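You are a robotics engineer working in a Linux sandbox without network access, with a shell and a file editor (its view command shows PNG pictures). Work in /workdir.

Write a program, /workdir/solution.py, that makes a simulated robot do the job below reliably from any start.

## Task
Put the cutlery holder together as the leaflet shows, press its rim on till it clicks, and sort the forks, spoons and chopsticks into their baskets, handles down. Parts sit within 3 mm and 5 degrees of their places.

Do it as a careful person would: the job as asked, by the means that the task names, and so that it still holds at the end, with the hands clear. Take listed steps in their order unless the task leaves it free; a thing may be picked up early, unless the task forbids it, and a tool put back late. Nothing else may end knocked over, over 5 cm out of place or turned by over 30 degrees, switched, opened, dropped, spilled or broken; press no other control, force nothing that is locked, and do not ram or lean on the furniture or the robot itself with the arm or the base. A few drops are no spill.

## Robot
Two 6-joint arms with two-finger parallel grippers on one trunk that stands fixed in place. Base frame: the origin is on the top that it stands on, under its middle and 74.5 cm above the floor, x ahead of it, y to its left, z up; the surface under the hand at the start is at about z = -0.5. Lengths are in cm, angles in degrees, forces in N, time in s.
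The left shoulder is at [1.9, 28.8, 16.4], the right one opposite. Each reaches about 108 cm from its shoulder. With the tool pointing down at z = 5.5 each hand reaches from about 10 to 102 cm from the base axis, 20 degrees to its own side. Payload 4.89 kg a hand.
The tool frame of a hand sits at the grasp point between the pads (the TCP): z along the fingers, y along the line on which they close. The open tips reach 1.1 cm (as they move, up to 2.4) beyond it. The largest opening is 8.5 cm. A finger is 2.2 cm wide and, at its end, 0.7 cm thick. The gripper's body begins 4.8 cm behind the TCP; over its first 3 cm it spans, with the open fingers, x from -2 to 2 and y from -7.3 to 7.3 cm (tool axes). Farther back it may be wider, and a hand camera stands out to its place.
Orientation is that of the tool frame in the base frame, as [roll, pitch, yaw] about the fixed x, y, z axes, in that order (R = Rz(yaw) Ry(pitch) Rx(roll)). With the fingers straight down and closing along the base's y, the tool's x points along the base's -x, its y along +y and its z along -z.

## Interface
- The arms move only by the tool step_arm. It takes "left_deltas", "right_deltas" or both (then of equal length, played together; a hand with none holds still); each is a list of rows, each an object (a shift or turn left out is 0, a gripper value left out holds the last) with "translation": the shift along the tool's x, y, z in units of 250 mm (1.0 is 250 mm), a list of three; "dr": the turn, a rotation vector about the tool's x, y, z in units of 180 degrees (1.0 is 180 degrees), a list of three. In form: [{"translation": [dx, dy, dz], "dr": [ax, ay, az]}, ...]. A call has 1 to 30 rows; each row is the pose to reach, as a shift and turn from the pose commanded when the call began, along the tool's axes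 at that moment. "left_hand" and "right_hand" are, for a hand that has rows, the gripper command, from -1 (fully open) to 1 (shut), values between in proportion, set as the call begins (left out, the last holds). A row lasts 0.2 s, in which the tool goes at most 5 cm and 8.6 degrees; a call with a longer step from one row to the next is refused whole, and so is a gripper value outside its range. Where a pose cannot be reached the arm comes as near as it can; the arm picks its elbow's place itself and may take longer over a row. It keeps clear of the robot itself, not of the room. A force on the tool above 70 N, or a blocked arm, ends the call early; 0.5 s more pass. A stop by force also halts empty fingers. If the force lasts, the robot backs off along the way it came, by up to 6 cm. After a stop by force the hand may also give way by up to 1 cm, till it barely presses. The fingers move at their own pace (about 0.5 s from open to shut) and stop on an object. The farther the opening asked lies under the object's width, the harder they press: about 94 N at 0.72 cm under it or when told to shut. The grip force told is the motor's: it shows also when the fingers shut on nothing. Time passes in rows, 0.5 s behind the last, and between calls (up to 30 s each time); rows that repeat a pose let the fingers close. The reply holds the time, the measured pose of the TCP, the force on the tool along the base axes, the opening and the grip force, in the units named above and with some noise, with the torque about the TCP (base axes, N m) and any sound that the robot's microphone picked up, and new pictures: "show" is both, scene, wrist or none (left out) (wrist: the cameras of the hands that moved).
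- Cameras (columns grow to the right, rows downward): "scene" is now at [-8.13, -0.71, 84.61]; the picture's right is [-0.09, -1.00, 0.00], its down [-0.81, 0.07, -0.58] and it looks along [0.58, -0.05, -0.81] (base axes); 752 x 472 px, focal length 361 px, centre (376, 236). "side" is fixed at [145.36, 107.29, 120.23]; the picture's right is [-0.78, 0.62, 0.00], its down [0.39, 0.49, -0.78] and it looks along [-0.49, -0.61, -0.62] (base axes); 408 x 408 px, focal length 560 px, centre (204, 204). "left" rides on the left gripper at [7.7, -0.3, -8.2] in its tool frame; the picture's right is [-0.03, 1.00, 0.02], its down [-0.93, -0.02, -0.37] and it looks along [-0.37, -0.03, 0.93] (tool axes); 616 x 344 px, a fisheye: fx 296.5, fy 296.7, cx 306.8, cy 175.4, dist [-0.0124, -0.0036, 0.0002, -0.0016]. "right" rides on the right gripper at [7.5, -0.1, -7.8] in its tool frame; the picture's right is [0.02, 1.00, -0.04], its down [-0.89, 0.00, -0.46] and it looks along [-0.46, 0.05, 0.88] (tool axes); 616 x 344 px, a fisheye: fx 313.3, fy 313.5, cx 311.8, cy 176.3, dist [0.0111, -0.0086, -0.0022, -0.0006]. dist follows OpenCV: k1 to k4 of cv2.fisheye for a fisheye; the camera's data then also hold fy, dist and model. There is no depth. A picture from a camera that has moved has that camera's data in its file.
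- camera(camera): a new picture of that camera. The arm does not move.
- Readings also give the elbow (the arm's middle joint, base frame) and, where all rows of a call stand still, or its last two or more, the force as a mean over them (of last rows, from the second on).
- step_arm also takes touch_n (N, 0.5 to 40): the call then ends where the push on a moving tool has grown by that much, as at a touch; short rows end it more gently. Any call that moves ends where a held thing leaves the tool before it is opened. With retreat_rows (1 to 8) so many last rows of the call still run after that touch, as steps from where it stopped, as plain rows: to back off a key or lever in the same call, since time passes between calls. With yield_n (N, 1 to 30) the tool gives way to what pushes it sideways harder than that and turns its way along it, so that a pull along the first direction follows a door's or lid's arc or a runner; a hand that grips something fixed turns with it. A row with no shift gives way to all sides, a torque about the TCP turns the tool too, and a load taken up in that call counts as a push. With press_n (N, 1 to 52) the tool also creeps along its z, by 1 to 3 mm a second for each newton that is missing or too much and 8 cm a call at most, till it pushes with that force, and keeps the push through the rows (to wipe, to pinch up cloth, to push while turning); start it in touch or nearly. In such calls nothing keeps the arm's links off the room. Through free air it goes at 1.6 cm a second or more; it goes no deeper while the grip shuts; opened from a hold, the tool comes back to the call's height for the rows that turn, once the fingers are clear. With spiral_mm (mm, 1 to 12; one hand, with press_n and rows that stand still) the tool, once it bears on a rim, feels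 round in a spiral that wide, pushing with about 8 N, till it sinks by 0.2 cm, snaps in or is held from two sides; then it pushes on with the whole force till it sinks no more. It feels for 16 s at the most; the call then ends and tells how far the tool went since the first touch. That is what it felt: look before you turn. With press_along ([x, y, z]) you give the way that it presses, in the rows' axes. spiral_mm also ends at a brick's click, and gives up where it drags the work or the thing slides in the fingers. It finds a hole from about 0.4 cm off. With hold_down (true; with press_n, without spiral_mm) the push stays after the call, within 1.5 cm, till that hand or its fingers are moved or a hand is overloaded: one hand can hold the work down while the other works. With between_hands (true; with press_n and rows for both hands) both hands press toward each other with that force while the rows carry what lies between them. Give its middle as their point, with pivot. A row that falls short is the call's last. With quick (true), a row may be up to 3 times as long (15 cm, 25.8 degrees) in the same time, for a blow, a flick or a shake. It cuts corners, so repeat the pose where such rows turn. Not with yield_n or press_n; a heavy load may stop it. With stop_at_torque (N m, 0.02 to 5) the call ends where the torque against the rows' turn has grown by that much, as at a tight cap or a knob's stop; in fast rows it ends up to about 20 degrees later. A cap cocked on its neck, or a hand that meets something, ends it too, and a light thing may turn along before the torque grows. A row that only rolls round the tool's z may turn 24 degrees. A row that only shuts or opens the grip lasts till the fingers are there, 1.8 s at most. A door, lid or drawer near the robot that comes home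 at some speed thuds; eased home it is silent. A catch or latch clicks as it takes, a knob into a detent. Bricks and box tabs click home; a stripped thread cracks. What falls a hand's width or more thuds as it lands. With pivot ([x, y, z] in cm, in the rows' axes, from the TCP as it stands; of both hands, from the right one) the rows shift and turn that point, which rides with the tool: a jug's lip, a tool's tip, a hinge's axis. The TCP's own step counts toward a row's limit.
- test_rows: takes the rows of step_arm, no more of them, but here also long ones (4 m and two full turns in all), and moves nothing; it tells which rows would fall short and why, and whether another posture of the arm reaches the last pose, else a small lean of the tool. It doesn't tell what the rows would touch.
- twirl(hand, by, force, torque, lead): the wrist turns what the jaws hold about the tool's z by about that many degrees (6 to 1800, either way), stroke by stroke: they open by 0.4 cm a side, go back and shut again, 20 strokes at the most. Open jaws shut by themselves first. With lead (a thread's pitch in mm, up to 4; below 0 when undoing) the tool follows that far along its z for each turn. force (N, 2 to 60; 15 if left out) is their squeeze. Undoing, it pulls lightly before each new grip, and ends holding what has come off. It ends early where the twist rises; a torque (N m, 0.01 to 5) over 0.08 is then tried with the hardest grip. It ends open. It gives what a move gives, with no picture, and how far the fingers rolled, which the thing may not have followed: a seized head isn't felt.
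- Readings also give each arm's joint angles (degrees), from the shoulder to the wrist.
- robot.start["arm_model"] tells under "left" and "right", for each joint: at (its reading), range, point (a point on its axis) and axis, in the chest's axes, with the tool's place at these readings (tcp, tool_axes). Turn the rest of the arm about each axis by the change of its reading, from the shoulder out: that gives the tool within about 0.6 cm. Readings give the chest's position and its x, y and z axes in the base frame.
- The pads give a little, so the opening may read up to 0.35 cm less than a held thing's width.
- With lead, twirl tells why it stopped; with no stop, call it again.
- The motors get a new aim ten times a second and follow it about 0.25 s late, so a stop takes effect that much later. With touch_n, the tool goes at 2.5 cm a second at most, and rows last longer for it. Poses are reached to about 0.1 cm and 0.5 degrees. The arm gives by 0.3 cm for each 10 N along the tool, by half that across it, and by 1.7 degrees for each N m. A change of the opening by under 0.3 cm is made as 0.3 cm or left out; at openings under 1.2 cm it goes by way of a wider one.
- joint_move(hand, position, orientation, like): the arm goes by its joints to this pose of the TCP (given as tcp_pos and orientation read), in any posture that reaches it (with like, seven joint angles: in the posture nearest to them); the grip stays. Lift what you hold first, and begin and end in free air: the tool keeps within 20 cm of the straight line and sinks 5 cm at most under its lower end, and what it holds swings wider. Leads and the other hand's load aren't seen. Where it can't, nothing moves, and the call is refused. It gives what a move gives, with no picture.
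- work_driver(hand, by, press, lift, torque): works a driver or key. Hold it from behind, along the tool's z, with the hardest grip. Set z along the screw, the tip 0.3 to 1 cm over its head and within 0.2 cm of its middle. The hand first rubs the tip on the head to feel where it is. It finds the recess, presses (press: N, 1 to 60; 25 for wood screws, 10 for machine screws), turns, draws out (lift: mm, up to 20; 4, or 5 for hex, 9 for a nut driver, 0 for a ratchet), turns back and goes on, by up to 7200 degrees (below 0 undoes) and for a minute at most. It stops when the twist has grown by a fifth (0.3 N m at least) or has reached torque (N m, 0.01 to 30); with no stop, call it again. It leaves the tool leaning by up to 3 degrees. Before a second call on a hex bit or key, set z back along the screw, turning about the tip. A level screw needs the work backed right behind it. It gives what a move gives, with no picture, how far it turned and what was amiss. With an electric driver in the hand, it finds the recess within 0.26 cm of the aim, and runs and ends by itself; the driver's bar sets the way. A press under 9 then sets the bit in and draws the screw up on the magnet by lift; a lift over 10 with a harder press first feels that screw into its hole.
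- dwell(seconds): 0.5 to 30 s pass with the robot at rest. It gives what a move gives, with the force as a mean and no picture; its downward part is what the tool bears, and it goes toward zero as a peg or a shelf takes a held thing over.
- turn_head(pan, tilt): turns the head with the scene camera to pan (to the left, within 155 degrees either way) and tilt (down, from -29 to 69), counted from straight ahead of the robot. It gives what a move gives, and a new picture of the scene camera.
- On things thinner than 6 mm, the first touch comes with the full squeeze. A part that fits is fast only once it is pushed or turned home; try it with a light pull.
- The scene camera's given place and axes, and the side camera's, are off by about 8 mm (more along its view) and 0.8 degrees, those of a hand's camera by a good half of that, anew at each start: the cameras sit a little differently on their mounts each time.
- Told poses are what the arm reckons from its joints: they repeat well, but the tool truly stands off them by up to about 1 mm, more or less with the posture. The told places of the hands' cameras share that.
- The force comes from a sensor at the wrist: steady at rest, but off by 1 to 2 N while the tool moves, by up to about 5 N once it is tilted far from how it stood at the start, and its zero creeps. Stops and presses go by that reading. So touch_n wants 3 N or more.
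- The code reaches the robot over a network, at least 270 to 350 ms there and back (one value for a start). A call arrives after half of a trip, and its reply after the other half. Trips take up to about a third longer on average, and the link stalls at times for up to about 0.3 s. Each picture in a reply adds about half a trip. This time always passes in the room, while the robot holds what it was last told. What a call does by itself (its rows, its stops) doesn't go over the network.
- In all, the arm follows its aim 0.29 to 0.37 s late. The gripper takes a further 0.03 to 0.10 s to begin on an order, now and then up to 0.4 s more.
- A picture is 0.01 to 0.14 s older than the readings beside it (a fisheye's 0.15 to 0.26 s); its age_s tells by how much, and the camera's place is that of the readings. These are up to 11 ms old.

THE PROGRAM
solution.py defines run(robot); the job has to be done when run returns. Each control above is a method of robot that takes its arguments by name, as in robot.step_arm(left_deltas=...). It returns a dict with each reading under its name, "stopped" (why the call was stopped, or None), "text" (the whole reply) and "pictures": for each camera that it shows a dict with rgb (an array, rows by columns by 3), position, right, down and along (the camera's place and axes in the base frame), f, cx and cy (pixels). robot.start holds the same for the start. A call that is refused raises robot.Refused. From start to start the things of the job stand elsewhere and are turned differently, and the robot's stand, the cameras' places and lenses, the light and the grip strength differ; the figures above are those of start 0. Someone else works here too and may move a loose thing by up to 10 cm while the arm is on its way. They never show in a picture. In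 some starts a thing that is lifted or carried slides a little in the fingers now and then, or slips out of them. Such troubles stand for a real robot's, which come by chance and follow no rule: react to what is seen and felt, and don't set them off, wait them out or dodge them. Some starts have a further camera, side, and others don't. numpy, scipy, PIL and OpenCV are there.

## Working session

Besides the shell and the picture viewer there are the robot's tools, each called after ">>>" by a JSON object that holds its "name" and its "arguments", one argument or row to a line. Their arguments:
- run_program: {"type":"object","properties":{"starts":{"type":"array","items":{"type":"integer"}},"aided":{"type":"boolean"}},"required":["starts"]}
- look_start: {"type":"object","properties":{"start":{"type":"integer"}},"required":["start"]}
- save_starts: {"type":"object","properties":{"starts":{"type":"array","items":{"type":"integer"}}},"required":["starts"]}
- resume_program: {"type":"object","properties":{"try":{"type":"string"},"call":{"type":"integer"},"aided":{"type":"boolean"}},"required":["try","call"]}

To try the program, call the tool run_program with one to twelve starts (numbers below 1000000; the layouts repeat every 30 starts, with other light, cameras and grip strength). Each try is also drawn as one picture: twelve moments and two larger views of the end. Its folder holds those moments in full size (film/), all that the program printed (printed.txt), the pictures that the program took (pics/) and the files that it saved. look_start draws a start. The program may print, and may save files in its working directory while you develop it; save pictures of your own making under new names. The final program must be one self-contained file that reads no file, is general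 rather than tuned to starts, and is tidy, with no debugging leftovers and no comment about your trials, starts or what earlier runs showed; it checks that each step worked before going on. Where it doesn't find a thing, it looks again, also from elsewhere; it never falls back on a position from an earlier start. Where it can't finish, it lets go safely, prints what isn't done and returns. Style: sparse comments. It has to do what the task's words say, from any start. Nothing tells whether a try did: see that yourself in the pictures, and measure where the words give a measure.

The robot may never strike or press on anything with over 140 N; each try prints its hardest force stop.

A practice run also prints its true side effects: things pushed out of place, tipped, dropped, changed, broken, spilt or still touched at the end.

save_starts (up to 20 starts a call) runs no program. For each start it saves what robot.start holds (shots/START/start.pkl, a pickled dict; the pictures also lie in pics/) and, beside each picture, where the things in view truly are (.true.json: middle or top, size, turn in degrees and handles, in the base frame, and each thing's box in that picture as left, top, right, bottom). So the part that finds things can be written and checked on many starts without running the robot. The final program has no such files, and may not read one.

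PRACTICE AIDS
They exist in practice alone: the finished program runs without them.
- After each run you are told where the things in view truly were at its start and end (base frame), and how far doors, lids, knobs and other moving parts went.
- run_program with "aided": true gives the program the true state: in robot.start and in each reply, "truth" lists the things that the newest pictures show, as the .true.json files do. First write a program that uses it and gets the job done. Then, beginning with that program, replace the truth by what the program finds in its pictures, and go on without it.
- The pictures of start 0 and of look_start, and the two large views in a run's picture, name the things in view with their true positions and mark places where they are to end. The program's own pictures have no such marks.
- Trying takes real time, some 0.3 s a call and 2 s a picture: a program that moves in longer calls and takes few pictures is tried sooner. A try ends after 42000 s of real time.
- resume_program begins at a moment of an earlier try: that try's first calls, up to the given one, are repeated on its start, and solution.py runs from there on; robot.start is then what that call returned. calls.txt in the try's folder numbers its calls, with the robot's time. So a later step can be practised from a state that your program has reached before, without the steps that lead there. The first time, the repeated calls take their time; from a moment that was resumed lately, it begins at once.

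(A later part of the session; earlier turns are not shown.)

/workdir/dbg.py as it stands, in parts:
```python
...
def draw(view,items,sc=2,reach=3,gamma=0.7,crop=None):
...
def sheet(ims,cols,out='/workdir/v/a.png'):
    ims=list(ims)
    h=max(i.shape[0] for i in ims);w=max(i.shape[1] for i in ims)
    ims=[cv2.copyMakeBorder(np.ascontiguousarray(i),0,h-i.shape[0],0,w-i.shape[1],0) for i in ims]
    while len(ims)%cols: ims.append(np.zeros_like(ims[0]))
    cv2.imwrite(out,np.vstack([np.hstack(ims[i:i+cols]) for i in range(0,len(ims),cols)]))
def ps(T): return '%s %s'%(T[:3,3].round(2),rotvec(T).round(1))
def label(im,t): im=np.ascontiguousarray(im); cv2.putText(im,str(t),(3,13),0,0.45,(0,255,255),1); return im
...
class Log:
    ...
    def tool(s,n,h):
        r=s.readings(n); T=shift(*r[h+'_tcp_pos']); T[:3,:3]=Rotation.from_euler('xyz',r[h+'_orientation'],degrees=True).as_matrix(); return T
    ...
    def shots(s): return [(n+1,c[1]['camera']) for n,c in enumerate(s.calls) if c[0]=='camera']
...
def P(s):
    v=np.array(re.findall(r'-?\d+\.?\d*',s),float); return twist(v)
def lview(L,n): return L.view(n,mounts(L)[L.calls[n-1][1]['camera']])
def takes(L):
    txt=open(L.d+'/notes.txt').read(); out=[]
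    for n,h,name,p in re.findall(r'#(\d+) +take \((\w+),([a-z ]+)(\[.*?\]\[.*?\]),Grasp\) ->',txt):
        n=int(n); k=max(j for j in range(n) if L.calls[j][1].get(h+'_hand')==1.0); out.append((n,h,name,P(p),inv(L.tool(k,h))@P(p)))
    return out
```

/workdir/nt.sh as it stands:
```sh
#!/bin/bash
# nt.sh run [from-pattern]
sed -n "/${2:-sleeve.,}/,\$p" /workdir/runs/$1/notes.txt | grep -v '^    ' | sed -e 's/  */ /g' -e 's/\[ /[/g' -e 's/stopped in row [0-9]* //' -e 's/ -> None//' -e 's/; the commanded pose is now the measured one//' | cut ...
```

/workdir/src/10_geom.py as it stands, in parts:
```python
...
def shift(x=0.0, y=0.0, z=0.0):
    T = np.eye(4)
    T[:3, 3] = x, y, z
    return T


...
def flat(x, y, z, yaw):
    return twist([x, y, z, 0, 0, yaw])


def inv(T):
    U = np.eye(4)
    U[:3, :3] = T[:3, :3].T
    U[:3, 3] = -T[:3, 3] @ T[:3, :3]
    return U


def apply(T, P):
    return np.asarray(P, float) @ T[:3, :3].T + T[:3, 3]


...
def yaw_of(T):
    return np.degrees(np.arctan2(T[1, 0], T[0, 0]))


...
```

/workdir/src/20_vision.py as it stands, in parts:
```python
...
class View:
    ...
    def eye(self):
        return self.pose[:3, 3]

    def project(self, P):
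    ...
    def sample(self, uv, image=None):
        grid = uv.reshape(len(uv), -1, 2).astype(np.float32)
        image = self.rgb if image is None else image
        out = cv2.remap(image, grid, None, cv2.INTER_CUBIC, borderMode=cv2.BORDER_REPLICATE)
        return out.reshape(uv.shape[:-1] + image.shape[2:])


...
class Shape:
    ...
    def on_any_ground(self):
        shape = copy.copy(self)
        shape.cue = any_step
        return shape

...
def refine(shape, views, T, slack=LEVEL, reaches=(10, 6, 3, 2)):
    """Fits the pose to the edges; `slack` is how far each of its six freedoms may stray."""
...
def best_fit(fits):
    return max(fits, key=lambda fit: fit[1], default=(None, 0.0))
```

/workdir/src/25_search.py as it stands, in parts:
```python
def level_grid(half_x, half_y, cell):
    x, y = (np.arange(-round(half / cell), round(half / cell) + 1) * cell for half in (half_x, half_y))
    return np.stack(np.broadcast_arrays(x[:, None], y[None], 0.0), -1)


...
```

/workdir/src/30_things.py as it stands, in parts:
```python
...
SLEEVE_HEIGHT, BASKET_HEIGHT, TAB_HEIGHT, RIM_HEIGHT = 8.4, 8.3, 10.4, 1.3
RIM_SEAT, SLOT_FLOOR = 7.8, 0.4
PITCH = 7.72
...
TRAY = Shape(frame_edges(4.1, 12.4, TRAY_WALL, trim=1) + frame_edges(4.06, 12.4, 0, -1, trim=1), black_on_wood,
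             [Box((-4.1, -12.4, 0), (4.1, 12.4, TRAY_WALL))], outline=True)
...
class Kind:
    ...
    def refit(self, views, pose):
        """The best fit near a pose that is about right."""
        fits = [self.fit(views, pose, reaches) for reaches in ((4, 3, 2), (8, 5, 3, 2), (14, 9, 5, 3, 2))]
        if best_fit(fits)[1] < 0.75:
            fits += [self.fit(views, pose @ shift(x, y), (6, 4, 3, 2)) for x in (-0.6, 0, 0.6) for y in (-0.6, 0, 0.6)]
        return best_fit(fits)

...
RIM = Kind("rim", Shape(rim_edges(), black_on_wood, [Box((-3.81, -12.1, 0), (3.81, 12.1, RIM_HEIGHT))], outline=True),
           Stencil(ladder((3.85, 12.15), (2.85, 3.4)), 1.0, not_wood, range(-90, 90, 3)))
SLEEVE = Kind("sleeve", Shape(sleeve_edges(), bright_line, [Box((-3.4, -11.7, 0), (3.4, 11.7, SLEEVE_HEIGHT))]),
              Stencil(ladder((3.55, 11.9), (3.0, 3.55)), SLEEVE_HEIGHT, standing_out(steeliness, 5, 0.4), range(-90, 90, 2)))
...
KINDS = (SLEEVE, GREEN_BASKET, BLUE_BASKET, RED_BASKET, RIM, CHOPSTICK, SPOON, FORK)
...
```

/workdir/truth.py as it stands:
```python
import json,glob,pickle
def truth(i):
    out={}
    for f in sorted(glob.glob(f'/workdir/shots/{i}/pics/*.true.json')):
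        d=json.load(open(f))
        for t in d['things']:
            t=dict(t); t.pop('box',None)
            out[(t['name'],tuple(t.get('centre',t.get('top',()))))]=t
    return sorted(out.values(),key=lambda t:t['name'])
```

```bash
cd /workdir && ./nt.sh 017_start66 MOUNT | head -24; ls runs/017_start66 runs/017_start66/film | head -40; cat > t.py <<'E'
from dbg import *
L=Log('017_start66')
for n in range(66,77):
    c=L.calls[n-1]; r=c[2]
    print(n,c[0],{k:v for k,v in c[1].items() if 'deltas' not in k},r.get('right_tcp_pos'),r.get('right_contact_force'),r.get('right_moment'),r.get('right_width'),(r.get('stopped') or '')[:40])
print([s for s in L.shots() if 60<s[0]<90])
E
python t.py
```

```text
#17 MOUNT right [0.037, 0.2136, 0.3973, 0.6541, 0.2152, 0.2402] 0.91 [43.39 1.59 0.24][0. 0. -5.6]
#19 shut right 0.0
#22 TEXT (right hand): touch
#24 touch_tray (right) -> 0.85
#24 MOUNT right [0.0357, 0.2157, 0.3952, 0.6551, 0.2167, 0.2435] 0.91 [43.39 1.59 0.25][0. 0. -5.6]
#52 MOUNT left [-0.2346, -0.2705, 0.1594, 0.1425, -0.2021, 0.3607] 0.93 [43.4 1.61 0.25][0. 0. -5.6]
#58 STOCK sp(55,29,0.0) fo(57,25,-0.1) fo(50,-29,-0.2) sp(57,21,-0.1) fo(48,-41,-0.3) ch(39,-30,0.1) sp(52,-36,-0.3) sp(53,-23,-0.0) gr(34,36,-0.0) ch(36,-29,0.1) ch(46,33,0.1) sl(58,-9,0.0) fo(59,41,
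#58 ['tray', 'leaflet', 'spoon', 'fork', 'fork', 'spoon', 'fork', 'chopstick', 'spoon', 'spoon', 'green basket', 'chopstick', 'chopstick', 'sleeve', 'fork', 'chopstick', 'blue basket', 'rim', 'red bas
#58 PLAN sleeve right tilt 0 open 8.5 cost 0.9
#61 confirm (sleeve[58.43 -9.12 0.25][0. 0. -2.3],(View)) -> 0.58
#63 confirm (sleeve[58.43 -9.11 0.25][0. 0. -2.3],(View,View)) -> 0.61
#66 shut right 6.78
#67 take (right,sleeve[58.43 -9.11 0.25][0. 0. -2.3],Grasp) ->
#69 load sleeve [0.11 -0.17 -0.02][-0.5 -0.3 -0.2] 0.78 3
#72 TEXT (right hand): touch
#72 seat [-0.01 -0.07 0.57][0.1 0.1 -0.2] [0.2 -1.5 -1.6]
#73 TEXT the right tool went since the first touch: [-0.61, -0.63, -0.43]
#74 TEXT (right hand): touch
#74 seat [-0.47 -0.94 -0.01][-0.5 -0.3 0.9] [0.1 0.1 -1.6]
#81 home sleeve [-0.42 0.07 -0.33] [-0.4 -0.37 -0.32][-2.7 -0.2 -0.2] 0.27
#81 RETRY it did not end in its place
#86 home sleeve [-0.11 -0.06 -0.37] [-0.11 -0.37 -0.36][-2. 0. -2.2] 0.12
#101 STOCK sp(51,-36,-0.0) sp(55,30,-0.0) sp(57,21,-0.0) fo(50,-29,-0.0) fo(48,-41,-0.2) sp(54,-23,-0.2) ch(36,-29,0.1) ch(39,-30,0.1) fo(57,25,-0.1) ch(46,34,0.2) ch(42,33,0.2) gr(34,36,-0.1) fo(59,4
#101 RETRY no sleeve was found
runs/017_start66:
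calls.txt
film
film.png
log.pkl
notes.txt
pics
printed.txt
solution.py

runs/017_start66/film:
00_0s.png
01_21s.png
02_40s.png
03_61s.png
04_83s.png
05_103s.png
06_150s.png
07_186s.png
08_220s.png
09_278s.png
10_343s.png
11_402s.png
66 step_arm {'right_hand': 1.0} [58.38, -9.15, 7.86] [-0.9, -0.6, 0.2] [0.24, -0.02, 0.09] 6.78 
67 step_arm {} [58.41, -9.14, 11.87] [0.1, -0.4, -2.2] [0.04, 0.0, -0.03] 6.78 
68 step_arm {} [43.36, 1.58, 12.41] [0.4, -0.3, -2.3] [0.05, 0.03, 0.0] 6.78 
69 camera {'camera': 'right'} None None None None 
70 step_arm {} [43.35, 1.75, 9.91] [-0.1, -0.3, -1.5] [0.03, -0.03, 0.0] 6.78 
71 step_arm {} [43.29, 1.63, 9.95] [0.0, 0.1, -1.6] [-0.02, -0.01, -0.01] 6.78 
72 step_arm {'touch_n': 6} [43.31, 1.61, 9.01] [0.2, -1.5, -1.6] [-0.1, -0.06, -0.1] 6.78 stopped in row 5 (right hand): the force
73 step_arm {'press_n': 12, 'press_along': [0.008726535498373936, -0.012216535649290153, 0.9998872955663178], 'spiral_mm': 4} [42.72, 0.92, 8.43] [0.4, 1.9, 1.4] [0.92, -0.15, 0.01] 6.78 
74 step_arm {'touch_n': 6} [42.72, 0.87, 8.43] [0.1, 0.1, -1.6] [-0.01, -0.01, 0.0] 6.78 stopped in row 2 (right hand): the force
75 step_arm {'right_hand': -0.9482352941176473} [42.74, 0.89, 8.44] [-0.2, 0.0, 0.1] [-0.01, -0.05, 0.0] 8.29 
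76 step_arm {} [42.64, 0.87, 14.45] [0.0, -0.3, -0.2] [0.03, -0.02, -0.04] 8.29 
[(61, 'right'), (63, 'right'), (69, 'right'), (79, 'right'), (81, 'right'), (84, 'right'), (86, 'right'), (89, 'left')]
```

```bash
cd /workdir && cat > t.py <<'E'
from dbg import *
L=Log('017_start66')
tray=P('[43.4 1.61 0.25][0. 0. -5.6]'); tg=tray@shift(z=0.6)
ims=[]
for n in (79,81):
    v=lview(L,n); ims.append(draw(v,[(SLEEVE.shape,tg),(TRAY,tray)],sc=2,crop=(700,560)))
sheet(ims,2)
V=[lview(L,n) for n in (79,81,84,86)]
T,s=best_fit(refine(TRAY,V,tray@shift(x,y),reaches=(8,5,3,2)) for x in (-.5,0,.5) for y in (-.5,0,.5)); print(ps(inv(tray)@T),s)
T,s=best_fit(refine(SLEEVE.shape,V,tg@shift(x,y),(2,2,1,0,0,10),reaches=(8,5,3,2)) for x in (-.5,0,.5) for y in (-.5,0,.5)); print(ps(inv(tg)@T),s)
E
python t.py
```

```text
[-0.66  1.1   0.  ] [0.  0.  1.1] 0.3731802493976403
[-0.59 -0.74 -0.01] [0.  0.  1.1] 0.8562051385799304
```

View /workdir/v/a.png

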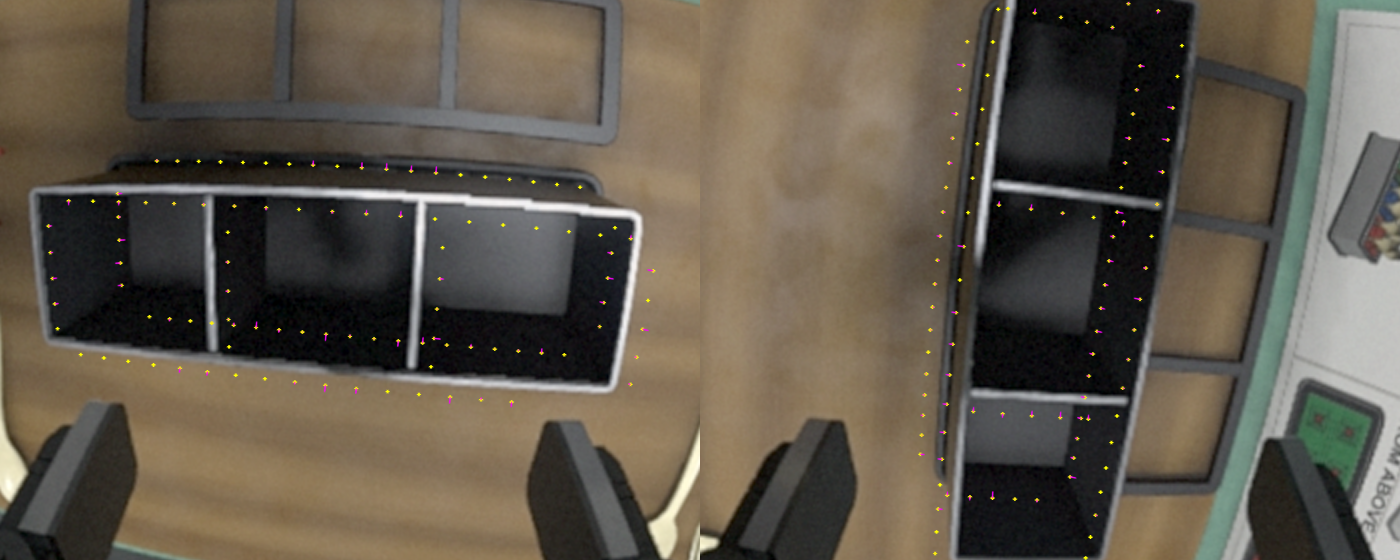

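```bash
cd /workdir && cat > t.py <<'E'
from dbg import *
ims=[]
for run in ('017_start66','017_start79'):
    L=Log(run); txt=open(L.d+'/notes.txt').read()
    tray=P(re.findall(r'MOUNT \w+ \[.*?\] \S+ (.*)',txt)[-1])
    sh=[n for n,h in L.shots() if n<18]
    for n in (sh[3],sh[-2]):
        v=lview(L,n); 
        g=level_grid(5,13.3,0.04)+[0,0,1.5]
        im=v.sample(v.project(apply(tray,g)))
        ims.append((255*(im.clip(0,255)/160).clip(0,1)**0.7).astype(np.uint8)[:,:,::-1])
sheet(ims,2)
E
python t.py
```

```text
(no output)
```

View /workdir/v/a.png

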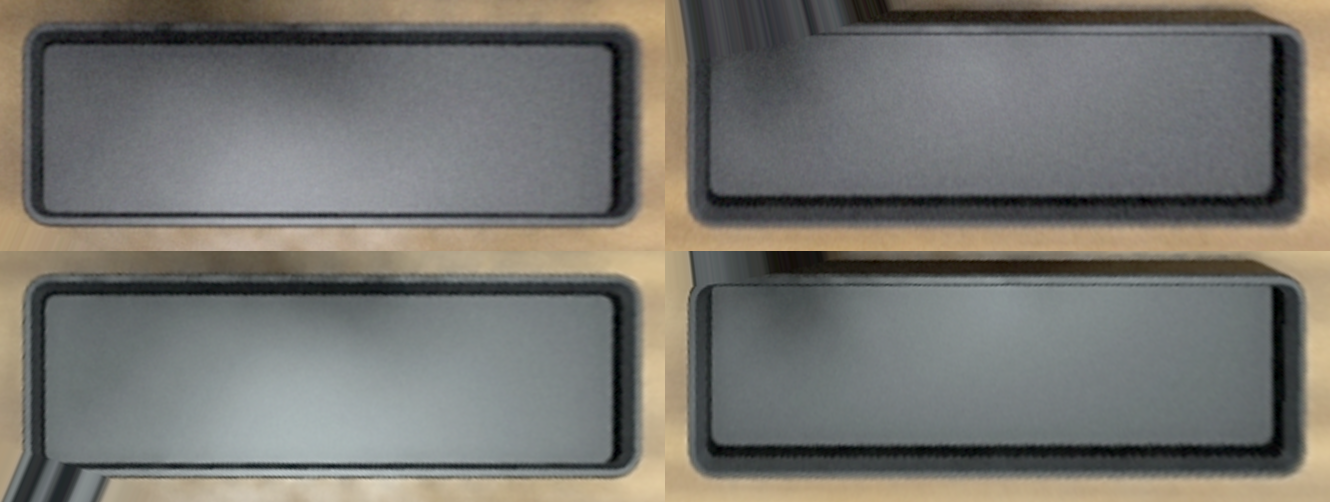

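```bash
cd /workdir && cat > t.py <<'E'
from dbg import *
L=Log('017_start31'); txt=open(L.d+'/notes.txt').read()
tray=P(re.findall(r'MOUNT \w+ \[.*?\] \S+ (.*)',txt)[-1]); H=tray@flat(-.23,-.2,0.6,0.5)
print([s for s in L.shots() if 60<s[0]<186], re.findall(r'#(\d+) load',txt))
ims=[]
lo=[int(n) for n in re.findall(r'#(\d+) load',txt)]
for n in (lo[0],lo[2],lo[-1],179,181):
    v=lview(L,n); ims.append(label(draw(v,[(RIM.shape,H@shift(z=RIM_SEAT))] if n>175 else [],sc=1),n)[:,60:-60])
L=Log('016_start0'); txt=open(L.d+'/notes.txt').read(); lo=[int(n) for n in re.findall(r'#(\d+) (?:load|watch)',txt)]; print(lo, L.shots()[-12:])
sheet(ims,3)
E
python t.py
```

```text
[(61, 'right'), (67, 'right'), (77, 'right'), (79, 'right'), (82, 'right'), (85, 'right'), (92, 'right'), (100, 'right'), (102, 'right'), (105, 'left'), (108, 'left'), (114, 'left'), (122, 'left'), (124, 'left'), (127, 'left'), (129, 'left'), (139, 'left'), (142, 'left'), (148, 'left'), (156, 'left'), (158, 'left'), (162, 'right'), (165, 'right'), (171, 'right'), (179, 'right'), (181, 'right'), (183, 'right'), (185, 'right')] ['67', '92', '114', '148', '171']
[65, 86, 105, 123, 139, 170, 192, 215, 237, 259] [(241, 'left'), (245, 'right'), (246, 'left'), (248, 'left'), (251, 'left'), (258, 'right'), (259, 'left'), (263, 'right'), (267, 'left'), (268, 'right'), (270, 'left'), (273, 'left')]
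```

View /workdir/v/a.png

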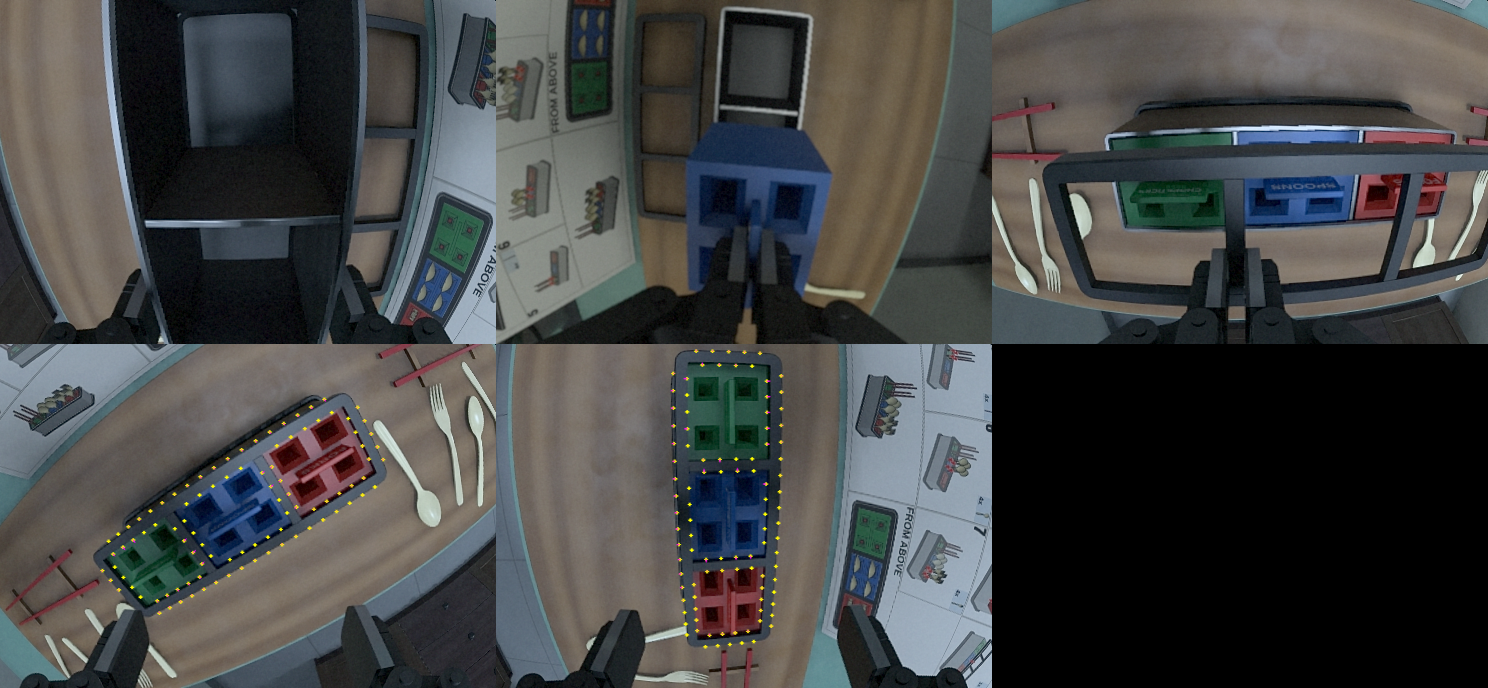

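```bash
cd /workdir && cat > t.py <<'E'
from dbg import *
def top(k):
    s=copy.copy(k.shape); s.edges=s.edges[s.edges[:,:2,2].min(1)>BASKET_HEIGHT-0.1]; return s
for st in (31,63,79):
    L=Log('017_start%d'%st); txt=open(L.d+'/notes.txt').read()
    tray=P(re.findall(r'MOUNT \w+ \[.*?\] \S+ (.*)',txt)[-1]); H=tray@shift(z=0.6)@P(re.findall(r'home sleeve \[.*?\] (\[.*\])',txt)[0]); H=flat(*H[:2,3],tray[2,3]+.6,yaw_of(H))
    sh=[n for n,h in L.shots()]
    for n,name in re.findall(r'#(\d+) home ([a-z ]+) \[',txt)[:5]:
        n=int(n); V=[lview(L,m) for m in sh[sh.index(n)-1:sh.index(n)+1]]; k=next(k for k in KINDS if k.name==name)
        T=H@{'r':shift(y=PITCH),'g':shift(y=-PITCH)}.get(name[0],np.eye(4)) if k is not RIM else H@shift(z=RIM_SEAT)
        s=k.shape.on_any_ground() if k is RIM else k.shape if k is SLEEVE else top(k)
        Q,sc=refine(s,V,T,(1,1,.5,2,2,5),(6,4,3,2)); h=s.boxes[0].high[2]
        print(st,name,ps(shift(z=-h)@inv(T)@Q@shift(z=h)),'%.2f'%sc)
    n=int(re.findall(r'#(\d+) load rim',txt)[0]); t=[t for t in takes(L) if t[2]=='rim'][0]; T=L.tool(n,t[1])@t[4]
    for s in (RIM.shape,RIM.shape.on_any_ground()):
        Q,sc=refine(s,[lview(L,n)],T,(1,.15,.5,2,8,1),(9,6,3,2)); print('  load',ps(inv(T)@Q),'%.2f'%sc)
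L=Log('016_start0')
sheet([label(draw(lview(L,n),[],sc=1),n) for n in (170,259,270,273)],2)
E
python t.py; grep -E "stands|#2[5-9]" runs/016_start0/notes.txt | cut -c1-150 | tail -12
```

```text
31 sleeve [-0.   -0.01 -0.  ] [ 0.1 -0.1  0.1] 0.85
31 green basket [ 0.05 -0.02  0.26] [-0.1 -1.6  0.6] 0.48
31 blue basket [-0.02  0.04 -0.09] [0.7 0.  0.5] 0.64
31 red basket [-0.08  0.08 -0.1 ] [ 0.3 -0.   0.4] 0.58
31 rim [-0.02 -0.09 -0.  ] [ 0.1  0.6 -0.2] 0.75
  load [ 0.05  0.07 -0.14] [-0.3  0.3 -0.1] 0.65
  load [ 0.06  0.07 -0.14] [-0.4  0.2 -0. ] 0.85
63 sleeve [-0.01  0.06  0.08] [-0.4 -0.4 -0. ] 0.87
63 green basket [0.04 0.16 0.14] [ 0.8 -1.6  0.1] 0.56
63 blue basket [-0.09  0.12  0.22] [1.2 0.5 0.1] 0.62
63 red basket [ 0.14  0.04 -0.03] [ 0.5  0.3 -0. ] 0.60
63 rim [-0.02  0.16  0.03] [-0.   0.3  0.2] 0.78
  load [ 0.05 -0.02 -0.09] [ 0.3 -0.2  0.2] 0.55
  load [ 0.07 -0.04 -0.1 ] [ 0.4 -0.5  0.2] 0.86
79 sleeve [-0.01 -0.01 -0.04] [ 0.1 -0.4 -0. ] 0.87
79 green basket [-0.12 -0.05  0.2 ] [-0.3  0.6  0. ] 0.49
79 blue basket [ 0.02 -0.09 -0.09] [ 0.7 -0.4  0.1] 0.64
79 red basket [ 0.01 -0.01 -0.05] [0.1 0.1 0. ] 0.62
79 rim [ 0.05  0.05 -0.01] [-0.   0.2  0.3] 0.78
  load [ 0.02 -0.05 -0.1 ] [0.2 0.  0.2] 0.53
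  load [ 0.04 -0.05 -0.11] [ 0.3 -0.1  0.2] 0.88
#255  take (left,spoon[57.82 19.3   0.24][   0.6    0.  -175.4],Grasp) -> None
#259 load spoon [-0.03 -0.06  0.1 ][0.2 1.5 0.6] 0.21 2
#262 in [ 0.04 -0.03 -0.04][-0.1 -0.1 -0.4] [1.6 1.4 0.8] 0.95
#268  sort_piece (spoon,[-1.45 -1.8 ]) -> None
#270  confirm (spoon[59.99 29.78  0.27][ 0.  -0.3  4.5],(View)) -> 0.87
#273  confirm (spoon[59.92 29.75  0.26][ 0.  -0.4  4.2],(View)) -> 0.88
#273  confirm (spoon[59.95 29.76  0.24][ 0.  -0.1  4.3],(View,View)) -> 0.87
#276 shut left 0.0
#276 take (left,spoon[59.95 29.76  0.24][ 0.  -0.1  4.3],Grasp) TROUBLE the fingers missed the spoon
#276 relocate ((spoon[59.95 29.76  0.24][ 0.  -0.1  4.3],spoon[ 62.78 -34.79   0.16][ -0.1  -0.7 -11.2],spoon[ 66.59 -22.15   0.18][-0.   0.2 19.9]),(
#276 sort_piece (spoon,[-1.45  1.8 ]) TROUBLE the fingers missed the spoon
#276 Traceback (most recent call last):
```

View /workdir/v/a.png

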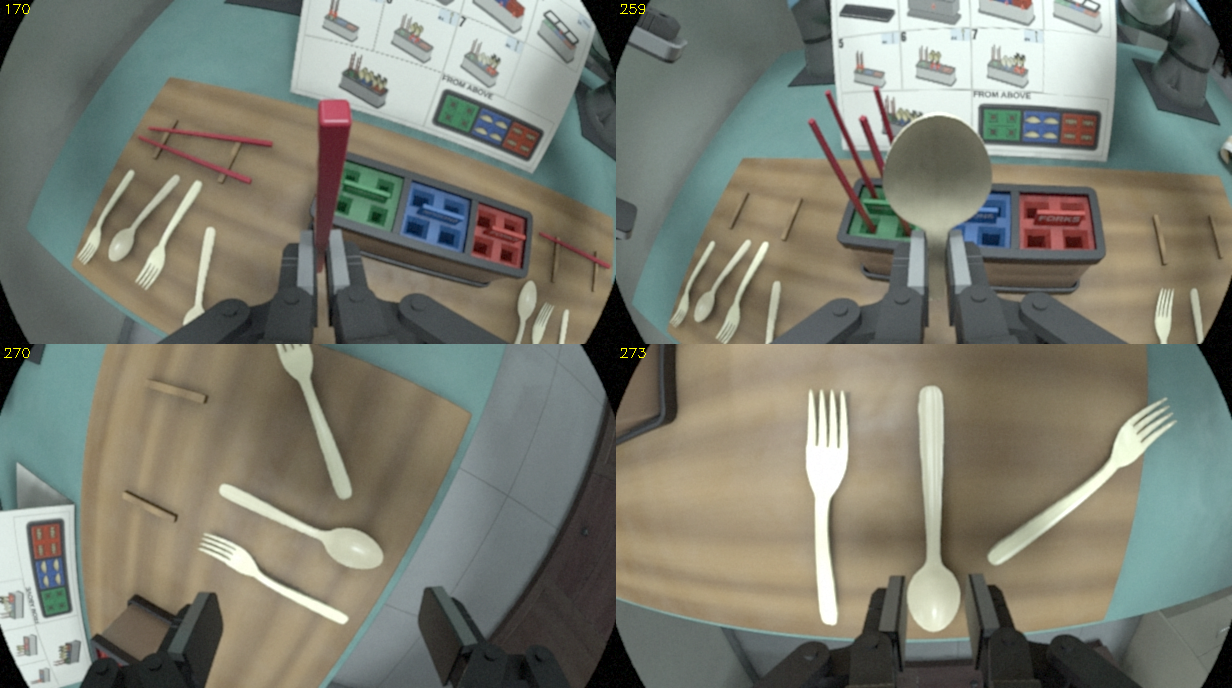

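```bash
cd /workdir && grep -h "load sleeve\|load .* basket" runs/017_*/notes.txt | sed -e 's/  */ /g' | cut -c1-90; cat > t.py <<'E'
from dbg import *
def top(k):
    s=copy.copy(k.shape); e=s.edges; s.edges=e[(abs(e[:,:2,0]).max(1)<2.9)&(abs(e[:,:2,1]).max(1)<3.5)]; return s
def rimsh(dz):
    s=RIM.shape.on_any_ground(); e=s.edges.copy(); m=e[:,0,2]>1.2; e[m,:2,2]+=dz; s.edges=e; return s
for st in (31,63,79):
    L=Log('017_start%d'%st); txt=open(L.d+'/notes.txt').read()
    tray=P(re.findall(r'MOUNT \w+ \[.*?\] \S+ (.*)',txt)[-1]); H=tray@shift(z=0.6)
    sh=[n for n,h in L.shots()]
    for n,name in re.findall(r'#(\d+) home ([a-z ]+) \[',txt)[:5]:
        n=int(n); V=[lview(L,m) for m in sh[sh.index(n)-1:sh.index(n)+1]]; k=next(k for k in KINDS if k.name==name)
        if k is not RIM: H2,hs=SLEEVE.refit(V,H); d=inv(H)@H2; H=H2
        T=H@{'r':shift(y=PITCH),'g':shift(y=-PITCH)}.get(name[0],np.eye(4)) if k is not RIM else H@shift(z=RIM_SEAT+0.14)
        s=rimsh(-.1) if k is RIM else k.shape if k is SLEEVE else top(k)
        print(st,name[:5],d[:2,3],'%.2f'%hs,'|',np.array([refine(s,V,T@shift(z=-dz),(.05,.05,.02,.1,.1,.5),(3,2))[1] for dz in (0,.5,1,2,8)]), ps(inv(T)@refine(s,V,T,(1,1,1,0,0,5),(3,2))[0]))
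E
python t.py
```

```text
#67 load sleeve [-0. -0.17 0.06][-0.1 -0.3 -0.1] 0.82 3
#92 load green basket [0.06 0.09 0.01][ 0.3 -0.2 -0. ] 0.94 3
#114 load blue basket [-0.04 -0.04 0.09][-0.6 0.2 0.1] 0.89 3
#148 load red basket [ 0.01 -0.03 -0.04][-0.3 0.1 0.1] 0.91 3
#66 load sleeve [ 0.03 -0.02 0.13][-0.1 0. 0. ] 0.90 3
#108 load green basket [-0.08 0.08 -0.68][0.2 0.3 0.3] 0.93 3
#129 load blue basket [-0.02 -0.07 0.03][-0.2 -0.3 -0.1] 0.92 3
#152 load red basket [ 0.03 0.07 -0.01][ 0.3 -0.1 0. ] 0.93 3
#69 load sleeve [ 0.11 -0.17 -0.02][-0.5 -0.3 -0.2] 0.78 3
#66 load sleeve [-0. -0.1 0.03][ 0.1 -0.2 -0.1] 0.76 3
#88 load green basket [-0.06 -0.01 0.01][-0. 0. 0.4] 0.93 3
#109 load blue basket [-0.11 0.04 -0.04][-0.1 0.3 -0.1] 0.94 3
#131 load red basket [-0. -0.04 0.05][-0.4 0. 0.1] 0.95 3
31 sleev [-0.23 -0.19] 0.85 | [0.85 0.39 0.26 0.21 0.08] [-0.  0.  0.] [ 0.  0. -0.]
31 green [0.01 0.01] 0.83 | [0.78 0.41 0.27 0.5  0.3 ] [ 0.02  0.04 -0.  ] [0.  0.  0.4]
31 blue  [0.01 0.09] 0.81 | [0.77 0.43 0.37 0.4  0.3 ] [-0.04 -0.05 -0.11] [0.  0.  0.1]
31 red b [0.06 0.  ] 0.75 | [0.71 0.42 0.32 0.42 0.29] [-0.07 -0.02 -0.14] [ 0.   0.  -0.3]
31 rim [0.06 0.  ] 0.75 | [0.59 0.35 0.26 0.41 0.35] [-0.02 -0.11  0.18] [ 0.   0.  -0.8]
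63 sleev [ 0.01 -0.02] 0.86 | [0.87 0.4  0.25 0.23 0.17] [-0.01 -0.01  0.08] [0. 0. 0.]
63 green [-0.02  0.01] 0.81 | [0.78 0.41 0.32 0.43 0.16] [ 0.06  0.09 -0.04] [0.  0.  0.3]
63 blue  [ 0.03 -0.01] 0.75 | [0.74 0.43 0.27 0.38 0.25] [-0.04  0.06  0.03] [ 0.   0.  -0.1]
63 red b [0.02 0.02] 0.75 | [0.76 0.44 0.37 0.39 0.19] [ 0.13 -0.02 -0.1 ] [0. 0. 0.]
63 rim [0.02 0.02] 0.75 | [0.79 0.35 0.26 0.4  0.33] [-0.06  0.09 -0.05] [0.  0.  0.1]
79 sleev [-0.01  0.05] 0.86 | [0.86 0.44 0.36 0.24 0.19] [-0.    0.01 -0.05] [0. 0. 0.]
79 green [-0.01 -0.02] 0.82 | [0.72 0.39 0.27 0.46 0.3 ] [-0.03  0.06 -0.08] [0.  0.  0.2]
79 blue  [0.03 0.01] 0.80 | [0.7  0.52 0.37 0.36 0.33] [ 0.01 -0.08 -0.12] [0.  0.  0.2]
79 red b [0.04 0.03] 0.78 | [0.8  0.42 0.31 0.45 0.31] [-0.02 -0.01 -0.08] [0. 0. 0.]
79 rim [0.04 0.03] 0.78 | [0.76 0.37 0.25 0.45 0.31] [-0.01  0.05 -0.09] [0.  0.  0.2]
```

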